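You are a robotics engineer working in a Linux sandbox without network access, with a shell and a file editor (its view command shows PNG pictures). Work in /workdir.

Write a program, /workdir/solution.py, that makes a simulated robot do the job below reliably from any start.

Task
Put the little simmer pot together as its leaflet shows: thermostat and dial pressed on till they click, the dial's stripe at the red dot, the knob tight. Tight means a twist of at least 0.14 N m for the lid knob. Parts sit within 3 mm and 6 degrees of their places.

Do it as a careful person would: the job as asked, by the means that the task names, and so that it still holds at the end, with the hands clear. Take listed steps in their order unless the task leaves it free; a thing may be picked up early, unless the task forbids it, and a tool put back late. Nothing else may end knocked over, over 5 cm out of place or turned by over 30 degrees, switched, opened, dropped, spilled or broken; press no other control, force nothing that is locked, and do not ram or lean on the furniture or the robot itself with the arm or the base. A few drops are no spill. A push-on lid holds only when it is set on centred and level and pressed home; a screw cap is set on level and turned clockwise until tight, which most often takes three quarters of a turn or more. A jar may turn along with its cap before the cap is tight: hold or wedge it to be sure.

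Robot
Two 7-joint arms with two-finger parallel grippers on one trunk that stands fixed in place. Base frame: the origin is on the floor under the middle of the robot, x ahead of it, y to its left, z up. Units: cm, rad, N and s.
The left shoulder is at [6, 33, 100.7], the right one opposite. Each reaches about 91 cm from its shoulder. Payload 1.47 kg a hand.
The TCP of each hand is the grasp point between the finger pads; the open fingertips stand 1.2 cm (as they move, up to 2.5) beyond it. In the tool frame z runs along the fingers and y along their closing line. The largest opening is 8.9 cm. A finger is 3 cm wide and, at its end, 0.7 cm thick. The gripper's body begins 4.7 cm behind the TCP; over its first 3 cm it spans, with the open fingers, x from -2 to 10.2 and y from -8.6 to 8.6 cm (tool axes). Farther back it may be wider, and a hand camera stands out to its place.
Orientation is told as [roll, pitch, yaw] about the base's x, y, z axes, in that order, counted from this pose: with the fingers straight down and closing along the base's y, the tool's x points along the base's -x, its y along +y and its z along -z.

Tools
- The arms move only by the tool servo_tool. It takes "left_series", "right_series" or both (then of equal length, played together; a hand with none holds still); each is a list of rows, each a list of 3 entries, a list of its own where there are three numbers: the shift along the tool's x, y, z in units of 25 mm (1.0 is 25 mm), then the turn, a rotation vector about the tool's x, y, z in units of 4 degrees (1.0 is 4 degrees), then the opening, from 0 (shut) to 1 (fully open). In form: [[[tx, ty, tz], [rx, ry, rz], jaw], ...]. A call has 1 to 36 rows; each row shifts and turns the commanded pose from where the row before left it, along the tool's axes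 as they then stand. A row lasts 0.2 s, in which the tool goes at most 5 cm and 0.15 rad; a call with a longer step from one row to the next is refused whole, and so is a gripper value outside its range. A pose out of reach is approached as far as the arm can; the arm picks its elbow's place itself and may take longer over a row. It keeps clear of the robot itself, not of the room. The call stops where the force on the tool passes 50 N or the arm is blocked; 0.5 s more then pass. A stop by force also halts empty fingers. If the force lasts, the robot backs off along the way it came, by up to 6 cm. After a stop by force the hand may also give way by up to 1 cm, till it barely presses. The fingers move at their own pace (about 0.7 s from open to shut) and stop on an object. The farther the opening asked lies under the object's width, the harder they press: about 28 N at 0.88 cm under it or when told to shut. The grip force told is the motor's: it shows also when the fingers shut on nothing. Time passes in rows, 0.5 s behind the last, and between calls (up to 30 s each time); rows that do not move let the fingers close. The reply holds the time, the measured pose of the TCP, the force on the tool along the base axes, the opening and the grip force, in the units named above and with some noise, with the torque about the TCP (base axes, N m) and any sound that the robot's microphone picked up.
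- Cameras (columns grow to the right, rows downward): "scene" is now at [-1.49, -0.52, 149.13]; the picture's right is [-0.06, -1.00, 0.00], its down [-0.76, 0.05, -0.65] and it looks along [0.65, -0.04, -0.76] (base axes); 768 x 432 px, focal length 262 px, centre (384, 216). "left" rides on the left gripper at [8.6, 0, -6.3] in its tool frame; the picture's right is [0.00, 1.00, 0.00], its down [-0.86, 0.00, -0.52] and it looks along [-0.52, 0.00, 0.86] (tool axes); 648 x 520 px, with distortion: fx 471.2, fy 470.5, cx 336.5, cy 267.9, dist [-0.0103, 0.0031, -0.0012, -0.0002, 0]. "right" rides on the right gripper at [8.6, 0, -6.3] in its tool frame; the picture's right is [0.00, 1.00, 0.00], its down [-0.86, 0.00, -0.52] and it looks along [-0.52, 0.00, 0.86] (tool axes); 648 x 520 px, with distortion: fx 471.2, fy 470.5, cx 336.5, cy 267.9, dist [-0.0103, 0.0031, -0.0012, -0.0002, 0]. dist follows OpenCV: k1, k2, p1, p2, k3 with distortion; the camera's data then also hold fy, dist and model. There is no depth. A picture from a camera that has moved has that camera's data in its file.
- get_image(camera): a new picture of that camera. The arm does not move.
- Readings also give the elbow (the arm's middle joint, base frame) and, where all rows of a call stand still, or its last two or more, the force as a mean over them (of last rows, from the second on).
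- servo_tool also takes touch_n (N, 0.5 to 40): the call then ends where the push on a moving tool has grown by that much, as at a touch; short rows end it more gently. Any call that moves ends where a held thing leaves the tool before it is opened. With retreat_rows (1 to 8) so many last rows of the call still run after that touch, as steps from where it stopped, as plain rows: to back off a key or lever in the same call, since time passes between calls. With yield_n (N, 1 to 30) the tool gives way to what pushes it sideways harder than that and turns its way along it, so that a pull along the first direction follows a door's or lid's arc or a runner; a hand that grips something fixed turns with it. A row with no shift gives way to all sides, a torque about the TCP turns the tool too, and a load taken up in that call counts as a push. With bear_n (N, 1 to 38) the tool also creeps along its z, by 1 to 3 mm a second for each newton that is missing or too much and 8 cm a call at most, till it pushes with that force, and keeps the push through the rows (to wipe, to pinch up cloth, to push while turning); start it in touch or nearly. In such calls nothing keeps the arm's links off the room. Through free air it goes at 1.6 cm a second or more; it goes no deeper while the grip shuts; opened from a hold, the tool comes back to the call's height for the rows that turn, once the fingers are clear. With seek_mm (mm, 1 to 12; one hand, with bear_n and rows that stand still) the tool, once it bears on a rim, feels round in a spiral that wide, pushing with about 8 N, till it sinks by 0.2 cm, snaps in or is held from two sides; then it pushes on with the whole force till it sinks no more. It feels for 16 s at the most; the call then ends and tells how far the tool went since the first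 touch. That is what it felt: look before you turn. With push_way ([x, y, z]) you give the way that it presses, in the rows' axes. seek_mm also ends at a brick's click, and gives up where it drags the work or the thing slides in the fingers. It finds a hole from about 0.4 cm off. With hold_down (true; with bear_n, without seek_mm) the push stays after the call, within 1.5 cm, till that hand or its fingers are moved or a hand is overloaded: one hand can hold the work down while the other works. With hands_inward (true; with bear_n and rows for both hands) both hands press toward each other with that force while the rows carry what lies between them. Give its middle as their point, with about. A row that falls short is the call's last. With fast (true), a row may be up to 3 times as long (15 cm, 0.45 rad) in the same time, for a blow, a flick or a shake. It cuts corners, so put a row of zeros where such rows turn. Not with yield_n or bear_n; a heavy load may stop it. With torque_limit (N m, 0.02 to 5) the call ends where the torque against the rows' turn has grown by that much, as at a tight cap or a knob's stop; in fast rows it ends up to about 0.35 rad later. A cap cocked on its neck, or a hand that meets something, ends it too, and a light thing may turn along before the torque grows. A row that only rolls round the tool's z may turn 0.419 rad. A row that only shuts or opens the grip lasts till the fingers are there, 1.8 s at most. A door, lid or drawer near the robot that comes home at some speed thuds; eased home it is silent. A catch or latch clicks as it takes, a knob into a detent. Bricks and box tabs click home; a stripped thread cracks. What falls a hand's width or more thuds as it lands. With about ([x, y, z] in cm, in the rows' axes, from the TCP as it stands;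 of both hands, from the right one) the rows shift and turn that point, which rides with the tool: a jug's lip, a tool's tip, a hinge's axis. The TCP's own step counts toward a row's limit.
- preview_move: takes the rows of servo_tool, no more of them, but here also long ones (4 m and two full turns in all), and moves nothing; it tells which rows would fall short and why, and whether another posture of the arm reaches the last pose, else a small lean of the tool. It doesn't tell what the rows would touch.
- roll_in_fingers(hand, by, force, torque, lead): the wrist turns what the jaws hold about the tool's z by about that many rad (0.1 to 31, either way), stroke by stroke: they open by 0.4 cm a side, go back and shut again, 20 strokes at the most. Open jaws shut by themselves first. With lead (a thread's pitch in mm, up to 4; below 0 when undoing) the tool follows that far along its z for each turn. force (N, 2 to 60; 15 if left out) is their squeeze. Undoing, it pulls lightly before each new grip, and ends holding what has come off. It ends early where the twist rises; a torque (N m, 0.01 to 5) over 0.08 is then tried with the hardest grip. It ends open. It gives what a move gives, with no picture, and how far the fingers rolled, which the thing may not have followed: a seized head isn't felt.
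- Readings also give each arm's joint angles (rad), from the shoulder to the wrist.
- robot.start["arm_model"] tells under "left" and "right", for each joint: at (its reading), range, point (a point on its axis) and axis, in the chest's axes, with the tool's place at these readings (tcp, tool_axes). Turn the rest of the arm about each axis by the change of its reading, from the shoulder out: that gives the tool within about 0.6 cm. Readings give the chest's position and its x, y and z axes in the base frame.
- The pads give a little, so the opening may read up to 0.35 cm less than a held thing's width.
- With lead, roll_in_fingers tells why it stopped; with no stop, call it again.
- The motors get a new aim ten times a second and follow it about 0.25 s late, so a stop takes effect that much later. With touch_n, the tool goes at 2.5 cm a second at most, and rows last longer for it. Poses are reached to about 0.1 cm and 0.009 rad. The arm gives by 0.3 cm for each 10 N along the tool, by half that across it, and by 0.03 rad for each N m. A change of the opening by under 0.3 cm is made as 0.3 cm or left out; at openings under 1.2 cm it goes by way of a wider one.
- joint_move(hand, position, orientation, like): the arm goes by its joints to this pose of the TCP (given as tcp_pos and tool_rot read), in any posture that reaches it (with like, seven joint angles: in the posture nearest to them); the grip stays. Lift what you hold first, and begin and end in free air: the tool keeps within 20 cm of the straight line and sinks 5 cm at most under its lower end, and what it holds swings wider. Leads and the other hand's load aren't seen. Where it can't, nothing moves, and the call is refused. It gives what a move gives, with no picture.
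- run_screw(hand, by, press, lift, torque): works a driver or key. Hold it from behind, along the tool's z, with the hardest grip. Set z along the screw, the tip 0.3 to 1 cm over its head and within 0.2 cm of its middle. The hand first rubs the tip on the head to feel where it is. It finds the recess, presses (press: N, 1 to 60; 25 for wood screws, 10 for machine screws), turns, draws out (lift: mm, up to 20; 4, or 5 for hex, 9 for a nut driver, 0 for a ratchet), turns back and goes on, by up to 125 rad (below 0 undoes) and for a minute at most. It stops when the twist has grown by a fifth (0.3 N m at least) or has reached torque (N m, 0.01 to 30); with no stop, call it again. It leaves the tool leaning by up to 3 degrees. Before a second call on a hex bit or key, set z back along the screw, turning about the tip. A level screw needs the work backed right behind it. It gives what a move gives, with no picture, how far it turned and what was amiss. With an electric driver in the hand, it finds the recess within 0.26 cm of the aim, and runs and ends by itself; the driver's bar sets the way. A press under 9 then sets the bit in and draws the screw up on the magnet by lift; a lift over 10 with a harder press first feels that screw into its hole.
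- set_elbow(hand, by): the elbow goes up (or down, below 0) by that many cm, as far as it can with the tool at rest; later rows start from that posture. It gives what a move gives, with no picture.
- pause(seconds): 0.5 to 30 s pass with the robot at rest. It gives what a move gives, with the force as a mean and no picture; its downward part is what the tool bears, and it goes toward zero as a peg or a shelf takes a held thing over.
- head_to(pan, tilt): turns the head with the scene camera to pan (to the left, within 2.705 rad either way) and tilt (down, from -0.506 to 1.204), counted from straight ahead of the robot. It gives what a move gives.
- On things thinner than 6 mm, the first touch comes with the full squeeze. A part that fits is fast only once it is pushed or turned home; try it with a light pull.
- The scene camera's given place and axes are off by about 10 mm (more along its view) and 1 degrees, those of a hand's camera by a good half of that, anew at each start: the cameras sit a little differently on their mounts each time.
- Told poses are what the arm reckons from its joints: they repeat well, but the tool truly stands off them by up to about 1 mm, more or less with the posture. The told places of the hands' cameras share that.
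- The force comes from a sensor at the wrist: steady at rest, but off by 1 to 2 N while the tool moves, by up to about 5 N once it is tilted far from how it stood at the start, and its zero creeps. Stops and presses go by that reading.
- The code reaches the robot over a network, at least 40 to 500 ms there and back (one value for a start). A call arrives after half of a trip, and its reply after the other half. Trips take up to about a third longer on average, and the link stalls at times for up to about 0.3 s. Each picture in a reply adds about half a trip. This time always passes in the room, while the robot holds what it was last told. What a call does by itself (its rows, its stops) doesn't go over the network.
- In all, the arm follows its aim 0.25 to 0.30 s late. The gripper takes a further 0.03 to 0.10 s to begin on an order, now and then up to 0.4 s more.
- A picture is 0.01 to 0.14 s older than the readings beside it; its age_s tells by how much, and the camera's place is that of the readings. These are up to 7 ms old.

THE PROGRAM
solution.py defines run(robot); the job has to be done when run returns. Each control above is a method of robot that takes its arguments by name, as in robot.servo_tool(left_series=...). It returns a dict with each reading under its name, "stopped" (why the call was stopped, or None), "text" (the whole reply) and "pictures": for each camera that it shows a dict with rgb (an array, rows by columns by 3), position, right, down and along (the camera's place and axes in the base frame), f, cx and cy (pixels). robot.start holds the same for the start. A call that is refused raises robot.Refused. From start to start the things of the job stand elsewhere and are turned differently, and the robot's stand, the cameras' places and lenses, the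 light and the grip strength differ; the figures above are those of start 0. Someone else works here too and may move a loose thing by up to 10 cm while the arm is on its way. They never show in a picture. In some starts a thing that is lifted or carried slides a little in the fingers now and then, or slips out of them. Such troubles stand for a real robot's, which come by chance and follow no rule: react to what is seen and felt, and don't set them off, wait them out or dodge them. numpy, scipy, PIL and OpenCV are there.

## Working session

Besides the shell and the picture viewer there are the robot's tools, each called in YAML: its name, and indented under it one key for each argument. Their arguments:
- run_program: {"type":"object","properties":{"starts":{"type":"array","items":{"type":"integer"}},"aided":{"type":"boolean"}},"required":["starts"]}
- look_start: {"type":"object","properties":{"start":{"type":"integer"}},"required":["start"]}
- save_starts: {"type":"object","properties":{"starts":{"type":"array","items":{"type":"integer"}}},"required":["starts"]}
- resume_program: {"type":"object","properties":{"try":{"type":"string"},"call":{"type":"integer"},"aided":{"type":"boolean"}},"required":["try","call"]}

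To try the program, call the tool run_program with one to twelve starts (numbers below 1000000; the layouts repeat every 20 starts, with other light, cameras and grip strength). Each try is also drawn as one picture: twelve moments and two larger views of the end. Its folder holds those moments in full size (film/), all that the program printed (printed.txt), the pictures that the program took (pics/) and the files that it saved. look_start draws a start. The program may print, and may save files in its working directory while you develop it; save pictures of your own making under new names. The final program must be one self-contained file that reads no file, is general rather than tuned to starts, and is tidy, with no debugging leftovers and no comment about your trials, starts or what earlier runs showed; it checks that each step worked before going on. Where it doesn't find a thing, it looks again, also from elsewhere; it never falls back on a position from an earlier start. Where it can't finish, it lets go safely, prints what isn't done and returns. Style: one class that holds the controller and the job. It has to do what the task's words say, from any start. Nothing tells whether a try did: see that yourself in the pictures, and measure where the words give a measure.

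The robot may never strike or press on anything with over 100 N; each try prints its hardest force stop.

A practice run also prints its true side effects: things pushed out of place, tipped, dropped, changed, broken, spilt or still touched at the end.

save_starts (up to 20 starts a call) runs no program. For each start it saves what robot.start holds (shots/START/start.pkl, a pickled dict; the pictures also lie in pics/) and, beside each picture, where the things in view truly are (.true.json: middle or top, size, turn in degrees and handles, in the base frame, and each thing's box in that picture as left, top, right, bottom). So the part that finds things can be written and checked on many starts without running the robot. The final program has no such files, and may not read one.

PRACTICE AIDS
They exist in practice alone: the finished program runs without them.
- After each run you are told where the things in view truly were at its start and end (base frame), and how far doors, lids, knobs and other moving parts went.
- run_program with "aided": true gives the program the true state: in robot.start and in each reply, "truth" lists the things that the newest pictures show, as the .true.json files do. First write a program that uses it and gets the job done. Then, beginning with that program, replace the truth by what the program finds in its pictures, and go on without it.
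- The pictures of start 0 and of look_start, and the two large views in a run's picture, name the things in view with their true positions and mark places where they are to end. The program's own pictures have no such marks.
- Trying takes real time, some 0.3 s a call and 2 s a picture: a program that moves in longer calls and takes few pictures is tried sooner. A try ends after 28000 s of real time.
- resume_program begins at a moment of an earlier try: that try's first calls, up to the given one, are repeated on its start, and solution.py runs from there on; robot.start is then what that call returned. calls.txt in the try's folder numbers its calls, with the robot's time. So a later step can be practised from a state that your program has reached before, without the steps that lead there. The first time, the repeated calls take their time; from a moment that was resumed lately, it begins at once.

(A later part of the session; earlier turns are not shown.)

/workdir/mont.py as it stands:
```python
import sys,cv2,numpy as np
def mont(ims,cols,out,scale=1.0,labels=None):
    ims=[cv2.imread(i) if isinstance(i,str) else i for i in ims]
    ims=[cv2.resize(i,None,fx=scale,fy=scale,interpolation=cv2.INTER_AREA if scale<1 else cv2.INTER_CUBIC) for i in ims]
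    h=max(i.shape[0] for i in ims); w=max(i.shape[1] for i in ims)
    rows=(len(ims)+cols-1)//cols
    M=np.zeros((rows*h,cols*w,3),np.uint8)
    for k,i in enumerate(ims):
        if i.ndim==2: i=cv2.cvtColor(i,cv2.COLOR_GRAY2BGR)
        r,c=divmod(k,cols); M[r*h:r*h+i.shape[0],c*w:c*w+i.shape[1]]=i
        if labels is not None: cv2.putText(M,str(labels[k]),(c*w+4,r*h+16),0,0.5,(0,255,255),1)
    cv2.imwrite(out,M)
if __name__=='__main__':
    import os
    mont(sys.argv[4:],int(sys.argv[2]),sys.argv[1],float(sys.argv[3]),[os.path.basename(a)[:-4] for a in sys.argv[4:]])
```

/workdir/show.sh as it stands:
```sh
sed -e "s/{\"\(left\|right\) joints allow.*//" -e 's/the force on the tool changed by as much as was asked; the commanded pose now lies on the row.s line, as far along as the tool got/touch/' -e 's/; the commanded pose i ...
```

```bash
cd /workdir && sh show.sh runs/017_start51 170 | head -70
```

```text
28 area [35.74 99.49 -63.89 36.11] leaflet [79.49 -10.64 73.96 . . -9.17] missing [] [right [-.02 -.49 .28 -.17 -.42 -.02] [.06 .07 .02] left [-.01 -.28 .61 .03 .14 .55] 
28 base59-130.73 lid74-530.89 thermostat500L0.89 spacer38-20.86 spacer41220.85 spacer42-200.84 handle43-430.81 handle53-370.79 crock66-320.79 shell6350.77 knob39-260.73 d
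28 plan dial right cost 3.0 at [54.02 -48.24] s0.71 yaw 2.34>-2.88 tilt .00>0.00 err [-.08 -.04 -.04] -2.8 1.6s
31 plan dial right cost 2.4 at [54.05 -48.21] s0.67 yaw 2.41>-2.88 tilt .00>0.00 err [-.05 -.01 -.04] 1.1 1.3s
39 im 15 hold dial .60 w 2.75 [-.06 -.02 . -.48 .76 -2.26] err [-.08 -.04 -.04] -1.2
41 servo_tool STOP stopped in row 7 right hand: the held thing left the tool [53.98 -48.15 90.19 -.21 .08 138.31] F [. . -.3] w .0 HEARD thud
stopped in row 7 right hand: the held thing left the tool
46 plan dial right cost 2.6 at [41.22 -48.14] s0.63 yaw -1.78>2.87 tilt .00>0.00 err [-.43 -1.23 -1.04] 10.1 .6s
48 plan dial right cost 2.5 at [41.41 -48.29] s0.57 yaw -1.65>2.87 tilt .00>0.00 err [-.24 -1.38 -1.04] 17.5 .5s
56 im 19 hold dial .36 w 2.68 [.05 .1 .02 1.22 1.9 1.39] err [-.11 -1.39 -1.02] 18.9
61 im 20 hold dial .46 w 2.65 [-.05 .01 -.02 -.34 1.05 .26] err [-1.33 .29 -.87] 16.6
61 im 20 host base .73 [.04 -.12 .06 . . -.06] err [-.06 -.13 .02] -.4
65 lowered dial touch rel base [-9.73 -.02 3.3 -.37 .04 -179.96] F [. -.2 . ] w 2.65
67 rub .05 dz -.02 [-9.66 -.06 3.28] F [-1.2 -.4 2.9]
69 rub .1 dz .01 [-9.64 -.05 3.29] F [-1.8 -1.5 2.7]
71 rub .16 dz .00 [-9.51 -.17 3.29] F [-.5 -1.3 2.4]
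73 rub .22 dz -.03 [-9.41 -.17 3.26] F [.4 -2. 2.7]
76 im 21 hold dial .48 w 2.65 [-.01 -.03 .05 -.17 .14 .33] err [-1.4 .31 -.87] 17.7
76 im 21 host base .72 [-.01 .01 .01 . . -.01] err [-.06 -.11 .03] -.4
80 lowered dial touch rel base [-9.67 -.05 3.34 .05 .03 -179.86] F [-.2 -.7 .2] w 2.65
82 rub .05 dz -.01 [-9.78 .01 3.33] F [.7 -.6 3.3]
84 rub .1 dz .00 [-9.67 -.09 3.33] F [.3 -.6 -.3]
86 rub .16 dz -.01 [-9.53 -.18 3.32] F [-.5 -2.3 2.7]
88 rub .22 dz .01 [-9.48 -.06 3.33] F [-.1 -1.2 .4]
91 im 22 hold dial .47 w 2.65 [.01 .04 -.05 -.12 .06 -.07] err [-1.31 .31 -.9 ] 17.4
91 im 22 host base .71 [. -. -.01 . . -.01] err [-.06 -.11 .01] -.4
95 lowered dial touch rel base [-9.75 .02 3.29 .11 .19 179.8 ] F [.2 -.5 -.2] w 2.65
97 rub .05 dz .01 [-9.78 -.04 3.3 ] F [-1.7 -.7 3.5]
99 rub .1 dz .00 [-9.76 -.07 3.3 ] F [-.1 -.6 . ]
101 rub .16 dz .00 [-9.48 -.13 3.3 ] F [-1.1 -1.8 2.9]
103 rub .22 dz -.02 [-9.45 -.02 3.28] F [-.1 -1.3 .9]
the dial does not go down to its place
108 lowered dial touch rel base [-17.25 -35.55 .06 .02 -.09 -79.01] F [. -.7 -.3] w 2.65
113 plan dial right cost 2.6 at [41.41 -48.29] s0.57 yaw -1.39>3.14 tilt .00>0.00 err [-.14 -1.48 -1.04] 17.5 .6s
115 plan dial right cost 2.6 at [41.39 -48.26] s0.56 yaw -1.73>2.61 tilt .00>0.00 err [-.17 -1.45 -1.04] 27.8 .6s
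123 im 25 hold dial .45 w 2.81 [.04 .02 .01 .43 3.36 .77] err [-.13 -1.42 -1.02] 28.6
128 im 26 hold dial .50 w 2.81 [-.05 .01 .04 -.02 -.08 -.14] err [-1.19 .62 -.9 ] 28.3
128 im 26 host base .65 [.03 -.08 .01 . . -.1 ] err [-.04 -.09 .03] -.5
132 lowered dial touch rel base [-9.69 . 3.29 .09 .37 179.8 ] F [-.1 -.5 . ] w 2.81
134 rub .05 dz .02 [-9.78 -.01 3.31] F [. -.1 2.4]
136 rub .1 dz -.01 [-9.82 -.16 3.3 ] F [-1.7 -.4 3.6]
138 rub .16 dz -.01 [-9.59 -.11 3.29] F [.2 -1.4 1.8]
140 rub .22 dz -.02 [-9.55 -.16 3.27] F [.4 -1.1 -.2]
143 im 27 hold dial .50 w 2.81 [.01 .05 -.02 -.08 .01 -.03] err [-1.23 .59 -.9 ] 28.4
143 im 27 host base .61 [-.03 -.05 -.01 . . .07] err [-.07 -.14 .02] -.4
147 lowered dial touch rel base [-9.64 .02 3.3 -.01 -.27 -179.79] F [-.1 -.2 -.6] w 2.81
149 rub .05 dz -.01 [-9.76 -.01 3.29] F [.4 -.8 2.9]
151 rub .1 dz .00 [-9.63 -.12 3.29] F [.1 -.4 -.9]
153 rub .16 dz .01 [-9.74 -.13 3.3 ] F [-2.2 -.6 3.3]
155 rub .22 dz -.03 [-9.55 -.24 3.27] F [-1.3 -2.7 3.3]
158 im 28 hold dial .50 w 2.81 [-. -.04 .05 -.05 -.05 .29] err [-1.3 .58 -.87] 28.8
158 im 28 host base .64 [.01 .02 .01 . . -.07] err [-.06 -.12 .03] -.5
162 lowered dial touch rel base [-9.66 .03 3.33 .32 .08 -179.84] F [-.1 -.3 -.4] w 2.81
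164 rub .05 dz .01 [-9.77 -.02 3.34] F [.1 -.6 2.2]
166 rub .1 dz .00 [-9.82 -.02 3.34] F [-2.9 -1.1 4. ]
168 rub .16 dz .00 [-9.78 -.21 3.34] F [-2.6 -1.4 3.6]
170 rub .22 dz -.01 [-9.51 -.12 3.33] F [. -1.5 .7]
the dial does not go down to its place
175 lowered dial touch rel base [-17.3 -35.42 .64 .13 .1 -68.5 ] F [-.1 -.4 -1.1] w 2.65
180 plan dial right cost 3.0 at [41.39 -48.26] s0.56 yaw -1.47>2.87 tilt .00>0.00 err [.03 -1.65 -1.04] 27.8 .6s
182 plan dial right cost 2.8 at [41.16 -48.03] s0.56 yaw -1.60>2.61 tilt .00>0.00 err [-.2 -1.42 -1.04] 35.5 .6s
190 im 31 hold dial .42 w 2.75 [.05 .04 .01 .97 3.11 .7 ] err [-.14 -1.41 -1.03] 36.1
195 im 32 hold dial .48 w 2.75 [-.01 .02 .01 -.12 .19 .04] err [-1.22 .74 -.89] 35.8
195 im 32 host base .64 [.01 -.1 -.02 . . -.02] err [-.05 -.11 .01] -.3
199 lowered dial touch rel base [-9.7 -.01 3.25 -.08 .1 -179.88] F [-.4 -.7 -.6] w 2.75
201 rub .05 dz .00 [-9.76 . 3.25] F [.6 -1. 2.6]
203 rub .1 dz .00 [-9.81 -.12 3.26] F [-3.2 -.6 4.4]
205 rub .16 dz -.02 [-9.61 -.08 3.23] F [-.4 -1.2 .4]
207 rub .22 dz .00 [-9.53 -.2 3.23] F [-1.9 -3.1 4.1]
210 im 33 hold dial .47 w 2.75 [-. -.02 .06 -.06 -.06 -.02] err [-1.14 .74 -.93] 36.5
```

```bash
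cd /workdir && sh show.sh runs/017_start45 170 | sed -n '10,75p' | grep -v " rub "; sh show.sh runs/017_start51 170 | tail -5
```

```text
55 im 17 inspect dial OK .73 [-.07 -. .12] [.19 .24 .57] err [.2 -.15 .09] -1.1
63 servo_tool [35.95 1.1 80.5 -.45 -.27 179.74] F [-3.2 -4.1 18.5] w .0 HEARD snap
65 plan shield left cost 3.4 at [56.59 39.73] s0.72 yaw 2.31>1.82 tilt .00>0.00 err [.19 -.07 -.12] -.5 .8s
71 plan shield left cost 2.8 at [56.45 39.74] s0.77 yaw 2.31>1.82 tilt .00>0.00 err [.05 -.06 -.12] -.4 .8s
79 im 19 hold shield .79 w .44 [.04 .13 . -.29 .25 .52] err [-. -.08 -.08] .1
81 servo_tool STOP stopped in row 4 left hand: the held thing left the tool [52.08 35.66 83.46 -.06 -.13 132.58] F [.2 .2 -.6] w .0 HEARD None
stopped in row 4 left hand: the held thing left the tool
87 plan shield left cost 3.0 at [56.38 39.76] s0.67 yaw 1.36>1.31 tilt .00>0.00 err [.08 -.04 -.12] -25.1 .9s
89 plan shield left cost 3.0 at [56.31 39.8 ] s0.61 yaw 1.23>1.31 tilt .00>0.00 err [.01 -. -.12] -32.7 1.1s
97 im 23 hold shield .56 w .48 [.13 .16 .01 -.48 .36 -.79] err [-.02 -.02 -.05] -34.5
102 im 24 hold shield .60 w .48 [.03 -.03 -.04 .69 .02 -.53] err [-.09 .01 .08] -34.6
102 im 24 host base .78 [-.08 .06 -.1 . . .15] err [-.11 .03 -.13] -.1
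106 lowered shield touch rel base [.02 -.03 5.58 -.23 -.25 .07] F [.1 .4 .2] w .48
117 im 25 hold shield .59 w .48 [. . .05 .05 .22 . ] err [-.02 -.02 .01] -35.2
117 im 25 host base .77 [-. .01 .01 . . -.02] err [-.11 .04 -.11] -.1
121 lowered shield touch rel base [. -. 5.61 -.1 .01 -.19] F [.1 .2 -.2] w .48
132 im 26 hold shield .57 w .48 [. .05 .07 .06 .21 .6 ] err [-.09 .04 -.02] -34.6
132 im 26 host base .78 [-.02 .02 .01 . . . ] err [-.13 .07 -.1 ] -.1
136 lowered shield touch rel base [-. -. 5.72 .03 -.27 .13] F [.1 .4 -1.2] w .48
the shield does not go down to its place
149 lowered shield touch rel base [10.86 38.46 .02 .02 -.27 -4.91] F [.2 .5 -.5] w .48
154 plan shield left cost 3.0 at [56.31 39.8 ] s0.61 yaw 1.75>1.83 tilt .00>0.00 err [-.19 .1 -.12] -34.7 .9s
156 plan shield left cost 3.0 at [56.58 39.66] s0.63 yaw 1.42>1.57 tilt .00>0.00 err [.08 -.04 -.12] -38.5 1.0s
164 im 29 hold shield .56 w .41 [-.03 .18 .03 -.5 .42 -.49] err [. . -.04] -38.0
169 im 30 hold shield .61 w .41 [-. .01 .03 1.04 .04 -.21] err [-.11 -.02 .17] -38.2
169 im 30 host base .78 [-.13 .09 -.01 . . .21] err [-.13 .05 -.11] -.1
173 lowered shield touch rel base [.03 -.04 5.67 -.18 .01 -.03] F [.1 .3 -1.2] w .41
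184 im 31 hold shield .61 w .41 [.02 -.06 -.01 -.37 .38 -.08] err [-.1 -.04 .02] -38.3
184 im 31 host base .80 [.04 -.01 -.01 . . .01] err [-.09 .04 -.13] -.1
188 lowered shield touch rel base [.06 -.03 5.65 -.04 .16 -.24] F [-.2 .6 -.4] w .41
199 im 32 hold shield .61 w .41 [-. .02 .05 -.01 .36 -.13] err [-.07 .03 -.05] -38.2
199 im 32 host base .78 [-.03 -. -.01 . . -.02] err [-.13 .04 -.14] -.1
203 lowered shield touch rel base [.04 -.02 5.77 . -.25 -.07] F [.1 .2 -1.1] w .41
the shield does not go down to its place
216 lowered shield touch rel base [11.04 38.37 .09 .11 -.14 -8.49] F [.1 .5 -.5] w .41
221 plan shield left cost 3.2 at [56.58 39.66] s0.63 yaw .90>1.04 tilt .00>0.00 err [-.02 .06 -.12] -38.5 .8s
223 plan shield left cost 3.1 at [56.64 39.62] s0.64 yaw 1.39>1.57 tilt .00>0.00 err [.04 .02 -.12] -40.3 .9s
231 im 35 hold shield .57 w .41 [-.17 .3 .03 -.4 .45 1.94] err [-.04 -.01 -.05] -38.4
236 im 36 hold shield .62 w .41 [-. . .01 .6 -.02 -.14] err [-.02 -.05 -. ] -39.4
236 im 36 host base .79 [-.06 .1 .02 . . .22] err [-.11 .03 -.11] -.1
240 lowered shield touch rel base [.08 -.03 5.63 -.3 .1 .16] F [-.2 .6 -.5] w .41



END [thermostat 90 dial 180]
 
```

```bash
cd /workdir && for s in 46 59; do echo == $s; sh show.sh runs/017_start$s 250 | grep -v "plan \|hold \|host \|OK\|lowered\|torque grew" | cut -c1-250 | tail -n +3 | head -40; done
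```

```text
== 46
61 servo_tool [54. -.57 80.41 .39 -.11 -30.37] F [-5.2 -3.4 17.6] w .0 HEARD snap
127 rub .05 dz -.69 [.01 -.09 3.41] F [-1.3 1.5 -.4]
143 servo_tool [64.87 .05 82.27 18.31 -.15 -178.87] F [-5.8 3.5 19.8] w .0 HEARD snap
262 rub .05 dz -.73 [-.02 -.01 2.15] F [.7 -.1 -2.3]
417 screw bear [1.3 -.7 .1] > [.3 . 11. ] 6
418 screw start [[63.8 .2] -84.0 87.0 92.0 91.1 152.0]
503 screw bear [.5 -.2 .3] > [-1.8 .7 11.6] 6
504 screw before [-.01 -.01 -.02 .02 -.01 -.01 -.01 . -.01 -. -. -.01 -.01 .01 -.01 .01 -.01 . -. -.03 -.02] [[63.8 .1] -83.0 87.0 93.0 90.7 161.0]
507 screw tighten [.22 .23] F [1. -.5 -.1] [[63.8 .1] -84.0 87.0 93.0 90.7 157.0]
509 screw end [[63.8 .1] -84.0 87.0 93.0 90.7 157.0]



END [handle 3 handle 3]
 
== 59
50 rub .05 dz -.62 [-9.72 -.12 2.51] F [-.2 . .1]
64 servo_tool [41.19 -4.13 80.4 .19 -.17 -29.91] F [-4.8 -4.2 20.2] w .0 HEARD snap
132 rub .05 dz -.01 [.01 .04 4.02] F [.1 2.8 1.6]
134 rub .1 dz .08 [-.09 -.08 4.1 ] F [-1.4 2.9 3.8]
135 rub .16 dz -.39 [-.02 .02 3.71] F [.5 1.3 . ]
137 rub .22 dz -.43 [-.03 .14 3.11] F [2.3 1.4 2.5]
151 servo_tool [51.04 -3.83 82.03 .5 -.59 -119.8 ] F [-4.9 4.4 16.1] w .0 HEARD snap
403 screw bear [. -.4 .1] > [-.9 -1.5 12.3] 6
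404 screw start [[51.0 -3.8] -73.0 87.0 91.0 91.1 17.0]
451 screw bear [.5 -.6 10.2] > [.2 -1. 11.6] 1
482 screw bear [-.4 -.9 1. ] > [-.7 -2.1 11.9] 5
483 screw before [.01 .02 .01 -.01 .02 .03 .01 -.02 . -.02 .01 -.01 . .01 .01 -. . .02 .01] [[51.1 -3.7] -73.0 87.0 91.0 90.7 25.0]
486 screw tighten [.21 .25] F [.2 1. -.2] [[51.1 -3.7] -73.0 87.0 91.0 90.7 21.0]
488 screw end [[51.1 -3.7] -73.0 87.0 91.0 90.7 21.0]



END [handle 3 handle 3]
 
```

```bash
cd /workdir
cat src/c_vision.py
```

```text
# --------------------------------------------------------------------------------------------- vision


def make_view(picture, hand, width):
    """A picture freed of distortion, with its edges and the told camera pose."""
    lens = np.array([[picture['f'], 0, picture['cx']], [0, picture.get('fy', picture['f']), picture['cy']], [0, 0, 1]])
    size = picture['rgb'].shape[1::-1]
    maps = cv2.initUndistortRectifyMap(lens, np.array(picture.get('dist', np.zeros(5))), None, lens, size, cv2.CV_32F)
    rgb = cv2.remap(picture['rgb'].astype(np.float32), *maps, cv2.INTER_CUBIC, borderMode=cv2.BORDER_REPLICATE)
    rgb = cv2.GaussianBlur(np.maximum(rgb, 0), (0, 0), 0.75)
    told = frame(picture['position'])
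    told[:3, :3] = Rotation.from_matrix(np.c_[picture['right'], picture['down'], picture['along']]).as_matrix()
    log, tensor = np.log(cv2.GaussianBlur(rgb, (0, 0), 0.9) + 4), edge_tensor(rgb)
    return Record(rgb=rgb, hue=log[..., ::2] - log[..., 1:2], lens=lens, told=told, tensor=tensor,
                  field=edge_field(tensor), hand=hand, blockers=[(hand_solids(width)[:8], hand)])


def correct(view, camera):
    """Sets the view's true pose and sorts its colours, given how the camera sits and how it renders grey."""
    red, blue = cv2.split(view.hue - np.float32(camera.cast))
    light = view.rgb[..., 1]
    wood, grey = (red > 0.09) & (red < 0.38) & (blue < -0.24) & (blue > -0.75), (abs(red) < 0.13) & (abs(blue) < 0.2)
    tints = {'wood': wood, 'grey': grey, 'dark': grey & (light < 0.67 * np.median(light[wood | grey])),
             'orange': (red > 0.4) & (blue < -0.45), 'blue': (blue > 0.2) & (red < -0.12),
             'gold': (red < 0.34) & ((blue < -0.52) | (light > 200))}
    view.pose = frame(camera.offset) @ view.told @ camera.mount
    view.tints = {name: mask.astype(np.float32) for name, mask in tints.items()}
    return view


def edge_tensor(rgb):
    """Products of the colour gradients, relative to the local brightness."""
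    bright = cv2.GaussianBlur(rgb.mean(2), (0, 0), 5)[..., None] + 30
    gx, gy = (cv2.Sobel(rgb, -1, *way) / (8 * bright) for way in ((1, 0), (0, 1)))
    return np.dstack([(gx * gx).mean(2), (gx * gy).mean(2), (gy * gy).mean(2)])


def edge_field(tensor):
    """Edge directions as doubled angles, of length near 1 on a clear edge and near 0 elsewhere."""
    xx, xy, yy = cv2.split(tensor)
    return np.dstack([xx - yy, 2 * xy]) / (xx + yy + FAINT_EDGE ** 2)[..., None]


FAINT_EDGE = 0.022


def doubled(normals):
    return np.stack([normals[..., 0] ** 2 - normals[..., 1] ** 2, 2 * normals[..., 0] * normals[..., 1]], -1)


def project(view, points):
    seen = apply(inv(view.pose), points) @ view.lens.T
    return seen[..., :2] / np.maximum(seen[..., 2:], 0.5)


def on_level(view, pixel, z):
    """The point at height z that a pixel shows."""
    ray = view.pose[:3, :3] @ inv(view.lens) @ (*pixel, 1)
    return view.pose[:3, 3] + ray * (z - view.pose[2, 3]) / ray[2]


def sample(image, pixels):
    pixels = pixels.astype(np.float32)
    return cv2.remap(image, pixels[..., 0], pixels[..., 1], cv2.INTER_LINEAR)


def in_sight(view, points, blockers=()):
    pixels = project(view, points)
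    seen = ((pixels > 4) & (pixels < np.array(view.rgb.shape[1::-1]) - 5)).all(1)
    for solids, pose in [*view.blockers, *blockers]:
        local = inv(pose)
        seen &= ~hidden(solids, apply(local, points), apply(local, view.pose[:3, 3]), 0.12)
    return seen


def contour(view, part, edges, pose, blockers=()):
    """The points of a part's edges that the view shows, in the part's frame, and their normals in the picture."""
    eye = apply(inv(pose), view.pose[:3, 3])
    side = np.cross(edges[:, 3:6], edges[:, :3] - eye)
    side /= norm(side, axis=1)[:, None]
    side, edges = np.vstack([side, -side[edges[:, 9] > 0]]), np.vstack([edges, edges[edges[:, 9] > 0]])
    points, out, rounding = edges[:, :3] + side * edges[:, 9:], edges[:, 6:9], edges[:, 9]
    rod = ~out.any(1)
    seen = (rounding == 0) | rod | ((side * out).sum(1) > 0.93)
    seen &= ~hidden(part.solids, points, eye, -0.05 - np.where(rod, 0, 0.35 * rounding))
    seen &= in_sight(view, apply(pose, points), blockers)
    points, tangents = points[seen], edges[seen, 3:6]
    along = project(view, apply(pose, points + 0.01 * tangents)) - project(view, apply(pose, points))
    return points, along[:, ::-1] * (1, -1) / norm(along, axis=1)[:, None]


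def match(view, pixels, normals, reach):
    """For each pixel, how far along its normal the best edge lies, and how clear that edge is."""
    steps = np.arange(-reach - 1, reach + 1.1, 0.5)
    xx, xy, yy = np.moveaxis(sample(view.tensor, pixels[:, None] + steps[:, None] * normals[:, None]), 2, 0)
    nx, ny = normals.T[:, :, None]
    power = xx * nx * nx + 2 * xy * nx * ny + yy * ny * ny
    strength = cv2.GaussianBlur(np.maximum(power, 0) / np.sqrt(xx + yy + 1e-9), (5, 1), 0.9)
    before, here, after = strength[:, :-2], strength[:, 1:-1], strength[:, 2:]
    clear = np.where((here > before) & (here >= after), here ** 2 / (here ** 2 + FAINT_EDGE ** 2), 0)
    best = np.arange(len(pixels)), (clear * here ** 0.3 * np.exp(-(steps[1:-1] / reach) ** 2)).argmax(1)
    bend = np.minimum(before[best] - 2 * here[best] + after[best], -1e-9)
    return steps[1:-1][best[1]] + 0.25 * np.clip((before[best] - after[best]) / bend, -1, 1), clear[best]


def fit(view, part, pose, slack, pivot=None, blockers=(), edges=None, reaches=(4, 2.5, 1.5)):
    """Moves a part's pose onto the edges of the view.  `slack` tells how freely it may shift along and turn
    about the axes of `pivot`.  Returns the pose and the share of its visible edges that were found."""
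    edges = part.edges if edges is None else edges
    pivot = frame(pose[:3, 3]) if pivot is None else pivot
    slack, change, score = np.array(slack, float), np.zeros(6), 0.0

    def posed(amounts):
        return pivot @ nudge(amounts * slack) @ inv(pivot) @ pose

    for reach in reaches:
        points, normals = contour(view, part, edges, posed(change), blockers)
        if len(points) < 12:
            return pose, 0.0

        def across(amounts):
            return (project(view, apply(posed(amounts), points)) * normals).sum(1)

        offsets, clear = match(view, project(view, apply(posed(change), points)), normals, reach)
        start = across(change)
        slopes = np.array([across(change + step) - start for step in 0.01 * np.eye(6)]).T / 0.01
        step, miss = np.zeros(6), offsets
        for scale in (reach, reach / 2, reach / 3, reach / 3):
            weighted = slopes.T * clear / (1 + (miss / scale) ** 2) ** 2 / 2
            step = np.linalg.solve(weighted @ slopes + np.eye(6), weighted @ offsets - change)
            miss = offsets - slopes @ step
        change = change + step
        score = np.mean(clear * np.exp(-(miss / 1.3) ** 2))
    return posed(change), score


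def search(view, part, edges, poses, reach, blockers=()):
    """Tries each pose with level shifts up to `reach`.  Returns (score, pose) pairs, the best first."""
    middle = middle_of(part, poses[0])
    size = view.lens[0, 0] / norm(middle - view.pose[:3, 3])
    stride = max(1.0, reach * size / 8)
    steps = np.arange(-round(reach * size / stride), round(reach * size / stride) + 1) * stride
    shifts = np.array(list(product(steps, steps)))
    field = cv2.GaussianBlur(view.field, (0, 0), 0.6 * stride)
    found = []
    for pose in poses:
        points, normals = contour(view, part, edges, pose, blockers)
        if len(points) > 5:
            pixels = project(view, apply(pose, points))
            scores = (sample(field, pixels + shifts[:, None]) * doubled(normals)).sum((1, 2)) / (len(points) + 6)
            moved = on_level(view, project(view, middle) + shifts[scores.argmax()], middle[2])
            found.append((scores.max(), shifted(pose, *(moved - middle))))
    return sorted(found, key=lambda pair: -pair[0])


def from_above(view, image, corner, cell, size, z):
    """The image laid on the level z, as a grid indexed [y, x] that begins at `corner`."""
    grid = np.array([[cell, 0, corner[0]], [0, cell, corner[1]], [0, 0, z], [0, 0, 1]])
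    return cv2.warpPerspective(image, view.lens @ inv(view.pose)[:3] @ grid, size,
                               flags=cv2.INTER_LINEAR | cv2.WARP_INVERSE_MAP)


def candidates(view, part, z, area, by_rims, count):
    """The places within area (x0, x1, y0, y1) at level z that look most like the part's circles, or its colour."""
    cell = 0.1 if by_rims and part.radius < 3 else 0.2
    margin = part.radius + 1.5
    corner = np.array(area[::2]) - margin
    size = tuple(int((area[i + 1] - area[i] + 2 * margin) / cell) for i in (0, 2))
    tint = from_above(view, view.tints[part.tint], corner, cell, size, z)
    if by_rims:
        blur = max(0.3, 0.4 * cell * view.lens[0, 0] / (view.pose[2, 3] - z))
        flat = from_above(view, cv2.GaussianBlur(view.rgb, (0, 0), blur), corner, cell, size, z)
        field = edge_field(edge_tensor(cv2.GaussianBlur(flat, (0, 0), 0.7)))
        offsets = np.stack(np.meshgrid(*2 * [np.arange(-int(margin / cell), int(margin / cell) + 1)]), -1) * cell
        radius = norm(offsets, axis=2) + 1e-9
        band = sum(np.exp(-((radius - rim) / cell) ** 2) / rim for rim in part.rims)
        kernel = doubled(offsets / radius[..., None]) * (band / band.sum())[..., None]
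        score = sum(cv2.filter2D(field[..., i], -1, kernel[..., i]) for i in (0, 1))
        score *= np.minimum(0.4 + 4 * cv2.GaussianBlur(tint, (0, 0), part.radius / cell), 1)
    else:
        spread = 0.45 * part.radius / cell
        score = cv2.GaussianBlur(tint, (0, 0), spread) - cv2.GaussianBlur(tint, (0, 0), 2.5 * spread)
    span = int(1 / cell) * 2 + 1
    rows, columns = np.nonzero((score == cv2.dilate(score, np.ones((span, span)))) & (score > 0.14))
    places = corner + cell * np.c_[columns, rows][np.argsort(-score[rows, columns])]
    return places[((places > area[::2]) & (places < area[1::2])).all(1)][:count]


ON_TABLE = (1, 1, 0, 0, 0, 0.3)
SCATTER = np.random.default_rng(0).normal(size=(3000, 6)) * np.linspace(0.7, 3, 3000)[:, None]


def settle_on_edges(view, part, pose, reach, blockers=(), turn_known=False, slack=ON_TABLE):
    """Fits a part that rests near the pose, in any turn about the vertical."""
    def best_turns(edges, about, period, step, shift, count):
        angles = np.arange(-2, 3) * step if turn_known else np.arange(0, period, step)
        turned = [about @ frame(yaw=angle) @ inv(about) @ pose for angle in angles]
        sectors = {}
        for _, start in search(view, part, edges, turned, shift, blockers):
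            sectors.setdefault(round(turn_of(start @ inv(pose))[2] * 2), start)
        return list(sectors.values())[:count]

    if abs(pose[2, 2]) > 0.9 and len(part.rounds):
        for _, start in search(view, part, part.rounds, [pose], reach, blockers):
            pose, _ = fit(view, part, start, (1, 1, 0, 0, 0, 0), None, blockers, part.rounds)
        starts = [pose]
        if len(part.marks):
            step = 0.09 if part.radius < 3 else 0.045
            starts = [start for shift in (0, 0.12 * part.radius)
                      for start in best_turns(part.marks, frame(pose[:3, 3]), part.period, step, shift, 2)]
    else:
        starts = best_turns(part.edges, frame(middle_of(part, pose)), 2 * pi, pi / 30, max(reach, 0.6), 5)
    fits = [fit(view, part, start, slack, None, blockers) for start in starts]
    return max(fits, key=lambda pair: pair[1] * (1 + tint_share(view, part, pair[0], blockers)), default=(pose, 0.0))


def fit_freely(view, part, pose, slack, pivot, blockers=()):
    """Like `fit`, but it also begins from the most promising of many poses scattered widely round the given one."""
    points, normals = contour(view, part, part.edges, pose, blockers)
    if len(points) < 12:
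        return pose, 0.0
    local, changes = apply(inv(pivot) @ pose, points), SCATTER * slack
    pixels = project(view, apply(pivot, local + changes[:, None, :3] + np.cross(changes[:, None, 3:], local)))
    promise = (sample(cv2.GaussianBlur(view.field, (0, 0), 2), pixels) * doubled(normals)).sum((1, 2))
    starts = [pose] + [pivot @ nudge(changes[k]) @ inv(pivot) @ pose for k in np.argsort(-promise)[:8]]
    fits = [fit(view, part, start, slack, pivot, blockers, reaches=(6, 4, 2.5)) for start in starts]

    def merit(pair):
        change = inv(pivot) @ pair[0] @ inv(pose) @ pivot
        return pair[1] - 0.04 * np.log1p(norm(np.r_[change[:3, 3], turn_of(change)] / slack) ** 2 / 5)

    return fit(view, part, max(fits, key=merit)[0], slack, pivot, blockers, reaches=(2.5, 1.5))


def settle_roughly(view, part, pose, reach, turn_known):
    """The same for a camera whose place is known only roughly."""
    return max((settle_on_edges(view, part, shifted(pose, z=z), reach, (), turn_known, (1, 1, 1, 0.02, 0.02, 0.3))
                for z in np.arange(-3, 4) * 0.6), key=lambda pair: pair[1])


def tint_share(view, part, pose, blockers=()):
    body = apply(pose, ring(*part.patch)[:, :3])
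    body = body[in_sight(view, body, blockers)]
    return sample(view.tints[part.tint], project(view, body)[None]).mean() if len(body) else 0.0


def wood_share(view, part, pose):
    """How much bare table lies round the part."""
    hull = cv2.convexHull(project(view, apply(pose, part.edges[:, :3])).astype(np.int32))
    around = np.zeros(view.rgb.shape[:2], np.uint8)
    cv2.polylines(around, [hull], True, 1, 20)
    cv2.fillConvexPoly(around, hull, 0)
    return view.tints['wood'][around > 0].sum() / (around.sum() + 1)


def sight_share(view, part, pose, blockers=()):
    return in_sight(view, apply(pose, part.edges[:, :3]), blockers).mean()


def calibrate(views, part, poses):
    """From the part's pose in each view, finds where it truly stands and how the camera sits on its mount."""
    first, unknowns = poses[0], np.zeros(10)

    def solution(values):
        return frame(first[:3, 3] + values[:3], heading(first) + values[3]), nudge(values[4:])

    def misses(values):
        pose, mount = solution(values)
        for view in views:
            view.pose = view.told @ mount
        return np.concatenate([values[4:] / (0.5, 0.5, 0.5, 0.02, 0.02, 0.02)] + [
            clear * ((project(view, apply(pose, points)) * normals).sum(1) - found)
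            for view, points, normals, found, clear in matches])

    for reach in (2, 4, 2):
        matches = []
        for view, pose in zip(views, poses):
            points, normals = contour(view, part, part.edges, pose)
            pixels = project(view, apply(pose, points))
            offsets, clear = match(view, pixels, normals, reach)
            matches.append((view, points, normals, (pixels * normals).sum(1) + offsets, clear))
        for loss in ('soft_l1', 'cauchy'):
            unknowns = least_squares(misses, unknowns, loss=loss).x
        error = np.median(abs(misses(unknowns)))
        poses = [solution(unknowns)[0]] * len(views)
    return *solution(unknowns), error


def bare_table(views, corner, cell, size, z):
    """A grid of the level z: 1 where wood was seen, -1 where only something else was, else 0."""
    wood = sum(from_above(view, cv2.blur(view.tints['wood'], (3, 3)), corner, cell, size, z) for view in views)
    seen = sum(from_above(view, np.ones_like(view.tints['wood']), corner, cell, size, z) for view in views)
    return np.where(seen > 0.9, 2 * np.minimum(wood, 1) - 1, 0).astype(np.float32)


def map_table(views, base):
    """The table's area (x0, x1, y0, y1) and the pose of the middle of the leaflet's foot."""
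    cell, half = 0.5, 140
    offsets = (np.arange(2 * half + 1) - half) * cell
    bare = bare_table(views, base[:2, 3] + offsets[0], cell, (len(offsets),) * 2, base[2, 3])

    def brink(profile, side, nearest, farthest):
        fall = side * np.convolve(profile, np.repeat((-1, 1), 6), 'same')
        return offsets[np.where((side * offsets > nearest) & (side * offsets < farthest), fall, -99).argmax()] - cell / 2

    front = brink(bare[abs(offsets) < 40].mean(0), -1, 15, 40)
    right, left = (brink(bare[:, abs(offsets) < 15].mean(1), side, 35, 65) for side in (-1, 1))
    x, y = np.meshgrid(*2 * [offsets[abs(offsets) < LEAFLET_WIDTH / 2 + 4]])
    best = []
    for yaw in np.arange(-0.24, 0.25, 0.02):
        behind, along = x * np.cos(yaw) + y * np.sin(yaw), abs(y * np.cos(yaw) - x * np.sin(yaw))
        foot = np.where(along < LEAFLET_WIDTH / 2, -np.sign(behind), 2.0 * (behind > 0)) * (abs(behind) < 2.5)
        score = cv2.filter2D(bare, -1, foot) - 1e6 * ~np.outer(abs(offsets) < 20, (offsets > 8) & (offsets < 35))
        row, column = np.unravel_index(score.argmax(), score.shape)
        best.append((score.max(), offsets[column], offsets[row], yaw))
    _, ahead, aside, yaw = max(best)
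    return (np.array((front, ahead + 20, right, left)) + np.repeat(base[:2, 3], 2),
            frame(base[:3, 3] + (ahead, aside, 0), yaw))
```

```bash
cd /workdir && cat dev.py; sed -n 20,164p src/a_geom.py
```

```text
import glob,pickle,os,time,sys
exec(''.join(open('/workdir/src/'+f).read() for f in ('a_geom.py','b_parts.py','c_vision.py','d_arm.py')))
from mont import mont
np.set_printoptions(precision=2,suppress=True,linewidth=200)
def hpose(last,h):
    r,p,y=last[h+'_tool_rot']; return frame(last[h+'_tcp_pos'],y,p,r)
def loadv(f,mount=None):
    r=pickle.load(open(f,'rb')); h,p=list(r['pictures'].items())[0]; v=correct(make_view(p,np.eye(4),8.8),Record(mount=np.eye(4),offset=(0,0,0),cast=(0,0))); v.hand=h; v.truth=r.get('truth'); v.file=f
    if 'last' in r: v.H=hpose(r['last'],h); v.w=r['last'][h+'_width']
    else:
        C=frame((-8.62,0,6.27)); C[:3,:3]=np.array([[0,1,0],[0.856,0,0.517],[0.517,0,-0.856]]).T; v.H=v.told@inv(C); v.w=8.87
    pass; v.blockers=[(hand_solids(v.w)[:8],v.H)]
    if mount is not None: v.pose=v.told@mount[h]
    return v
def draw(v,items,scale=2,crop=None,g=0.65):
    im=cv2.resize((255*(np.clip(v.rgb[...,::-1],0,255)/255)**g).astype('u1'),None,fx=scale,fy=scale,interpolation=cv2.INTER_CUBIC); A=[]
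    for k,pose,*b in items:
        part=SHAPES[k]; P,n=contour(v,part,part.edges,pose,*b)
        if not len(P): continue
        px=project(v,apply(pose,P)); o,c=match(v,px,n,2); A.append(px)
        for p,oo,cc in zip(px,o,c): cv2.circle(im,tuple(np.round((p+0.5)*scale-0.5).astype(int)),1,(0,255,0) if abs(oo)<0.8 and cc>0.4 else (0,255,255) if cc>0.4 else (0,0,255),-1)
    if crop and A:
        A=np.vstack(A); lo=np.maximum(A.min(0)-12,0)*scale; hi=(A.max(0)+12)*scale; im=im[int(lo[1]):int(hi[1]),int(lo[0]):int(hi[0])]
        s=crop/max(im.shape); im=cv2.resize(im,None,fx=s,fy=s,interpolation=cv2.INTER_AREA)
    return im
def tpose(t):
    n=t['name'].split()[-1]; c=t['centre']; a=np.radians(t['yaw'])
    if n=='base': return n,frame((c[0]-2.9*np.sin(a),c[1]+2.9*np.cos(a),74),a+pi/2)
    if t['tilt']>45: return n,frame((c[0],c[1],74),a)@frame((-1.3,0,1),pitch=pi/2)
    return n,frame((c[0],c[1],74),a+{'dial':-pi/2,'shield':pi/2,'plate':pi/2}.get(n,0))
def loadd(f):
    r=pickle.load(open(f,'rb')); h,p=list(r['pictures'].items())[0]; H=hpose(r['last'],h); w=r['last'][h+'_width']
    c=r['cameras'][h]; c=Record(mount=c[0],cast=c[1],offset=(0,0,0)) if isinstance(c,tuple) else c; v=correct(make_view(p,H,w),c); v.side,v.H,v.w,v.r,v.truth,v.file=h,H,w,r,r['truth'],f
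    v.held=[(k,H@r['hold']) for k,P,s,fit_,held in r['things'] if held]; v.things=[(k,P) for k,P,s,fit_,held in r['things'] if not held]; return v
def imf(d,n): return glob.glob(f'runs/{d}*/im{n:03d}_*.pkl')[0]
def overlay(v,scale=1):
    A=v.held+v.things; return draw(v,[(k,P,[(SHAPES[a].solids,b) for a,b in A if b is not P]) for k,P in A],scale)

# ---------------------------------------------------------------------------------------------- poses


def wrap(angle, period=2 * pi):
    return (angle + period / 2) % period - period / 2


def frame(position=(0, 0, 0), yaw=0.0, pitch=0.0, roll=0.0):
    (cy, cp, cr), (sy, sp, sr) = np.cos([yaw, pitch, roll]), np.sin([yaw, pitch, roll])
    return np.array([[cy * cp, cy * sp * sr - sy * cr, cy * sp * cr + sy * sr, position[0]],
                     [sy * cp, sy * sp * sr + cy * cr, sy * sp * cr - cy * sr, position[1]],
                     [-sp, cp * sr, cp * cr, position[2]], [0, 0, 0, 1]])


def nudge(change):
    """The pose given by a shift and a rotation vector."""
    pose = frame(change[:3])
    pose[:3, :3] = cv2.Rodrigues(np.array(change[3:], float))[0]
    return pose


def shifted(pose, x=0.0, y=0.0, z=0.0):
    return frame((x, y, z)) @ pose


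def turn_of(pose):
    return Rotation.from_matrix(pose[:3, :3]).as_rotvec()


def between(a, b, share):
    """The pose that lies a share of the way from a to b."""
    step = inv(a) @ b
    return a @ nudge(share * np.r_[step[:3, 3], turn_of(step)])


def heading(pose):
    return np.arctan2(-pose[0, 1], pose[1, 1])


def tilt(pose):
    return np.arccos(np.clip(pose[2, 2], -1, 1))


def apply(pose, points):
    return np.asarray(points, float) @ pose[:3, :3].T + pose[:3, 3]


def apart(a, b):
    """The level distance between two poses."""
    return norm(a[:2, 3] - b[:2, 3])


def polar(radius, angle):
    return radius * np.cos(angle), radius * np.sin(angle)


# --------------------------------------------------------------------------------------------- shapes
# A solid is a row: is it round, middle x, y, outer radius or half length, bore or half width, foot, top.
# An edge is a set of rows: point, tangent, outward direction of its rounding, radius of the rounding.


def tube(radius, foot, top, bore=0.0, at=(0, 0)):
    return [1, *at, radius, bore, foot, top]


def box(x0, x1, y0, y1, foot, top):
    return [0, (x0 + x1) / 2, (y0 + y1) / 2, abs(x1 - x0) / 2, abs(y1 - y0) / 2, foot, top]


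def ring(radius, z, rounding=0.0, up=1, at=(0, 0)):
    angles = np.linspace(0, 2 * pi, int(np.clip(radius * 42, 12, 96)), endpoint=False)
    out = np.c_[np.cos(angles), np.sin(angles), up + 0 * angles]
    points = out * (radius, radius, 0) + (*at, z) - out * rounding
    return np.c_[points, -out[:, 1], out[:, 0], 0 * angles, out, rounding + 0 * angles]


def line(a, b, rounding=0.0, out=(0, 0, 0)):
    """A straight edge; with a rounding but no outward direction, the two flanks of a rod."""
    a, b, out = np.array([a, b, out], float)
    count = int(np.clip(norm(b - a) / 0.17, 3, 20))
    points = a + np.outer((np.arange(count) + 0.5) / count, b - a) - out * rounding
    return np.c_[points, np.tile([*(b - a) / norm(b - a), *out, rounding], (count, 1))]


def flanks(radius, foot, top, at=(0, 0)):
    return line((*at, foot), (*at, top), radius)


def box_edges(x0, x1, y0, y1, foot, top, rounding=0.0):
    ends = np.sort([[x0, x1], [y0, y1], [foot, top]])
    edges = []
    for axis, i, j in product(range(3), (-1, 1), (-1, 1)):
        out, along = np.roll([0, i, j], axis), np.eye(3)[axis]
        middle = ends.mean(1) + out * (ends[:, 1] - ends[:, 0]) / 2
        half = along * (np.ptp(ends[axis]) / 2 - rounding)
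        edges.append(line(middle - half, middle + half, rounding, out))
    return np.vstack(edges)


def outline_at(x0, x1, y0, y1, z):
    corners = [(x0, y0, z), (x1, y0, z), (x1, y1, z), (x0, y1, z)]
    return np.vstack([line(corners[i - 1], corners[i]) for i in range(4)])


def distance(solids, points):
    """How far each point lies outside the nearest of the solids."""
    is_round, cx, cy, a, b, foot, top = solids.T[:, :, None]
    x, y, z = points[:, 0] - cx, points[:, 1] - cy, points[:, 2]
    radius = np.hypot(x, y)
    level = np.where(is_round, np.maximum(radius - a, np.where(b > 0, b - radius, -9)),
                     np.maximum(abs(x) - a, abs(y) - b))
    return np.maximum(level, np.maximum(foot - z, z - top)).min(0)


def bounds(solids):
    """One box round all the solids."""
    half = np.c_[solids[:, 3], np.where(solids[:, 0], solids[:, 3], solids[:, 4])]
    (x0, y0), (x1, y1) = (solids[:, 1:3] - half).min(0), (solids[:, 1:3] + half).max(0)
    return np.array([box(x0, x1, y0, y1, solids[:, 5].min(), solids[:, 6].max())])


def hidden(solids, points, eye, grow):
    """Which of the points the solids, grown a little, hide from the eye."""
    is_round, cx, cy, a, b, foot, top = solids.T[:, :, None]
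    x, y, z = points[:, 0] - cx, points[:, 1] - cy, points[:, 2]
    dx, dy, dz = (eye - points + 1e-7).T

    def slab(offset, rate, half):
        return -offset / rate - half / abs(rate), -offset / rate + half / abs(rate)

    def disc(radius):
        rate = dx * dx + dy * dy
        middle = -(x * dx + y * dy) / rate
        half = np.sqrt(np.maximum(middle ** 2 - (x * x + y * y - radius ** 2) / rate, 0))
        return middle - half, middle + half

    high, outer, inner = slab(z - (foot + top) / 2, dz, (top - foot) / 2 + grow), disc(a + grow), disc(b - grow)
    long, wide = slab(x, dx, a + grow), slab(y, dy, b + grow)
    enter = np.maximum(np.maximum(high[0], 0), np.where(is_round, outer[0], np.maximum(long[0], wide[0])))
    leave = np.minimum(np.minimum(high[1], 1), np.where(is_round, outer[1], np.minimum(long[1], wide[1])))
    in_bore = (is_round > 0) & (b > 0) & (enter >= inner[0]) & (leave <= inner[1])
    return ((enter < leave) & ~in_bore).any(0)
```

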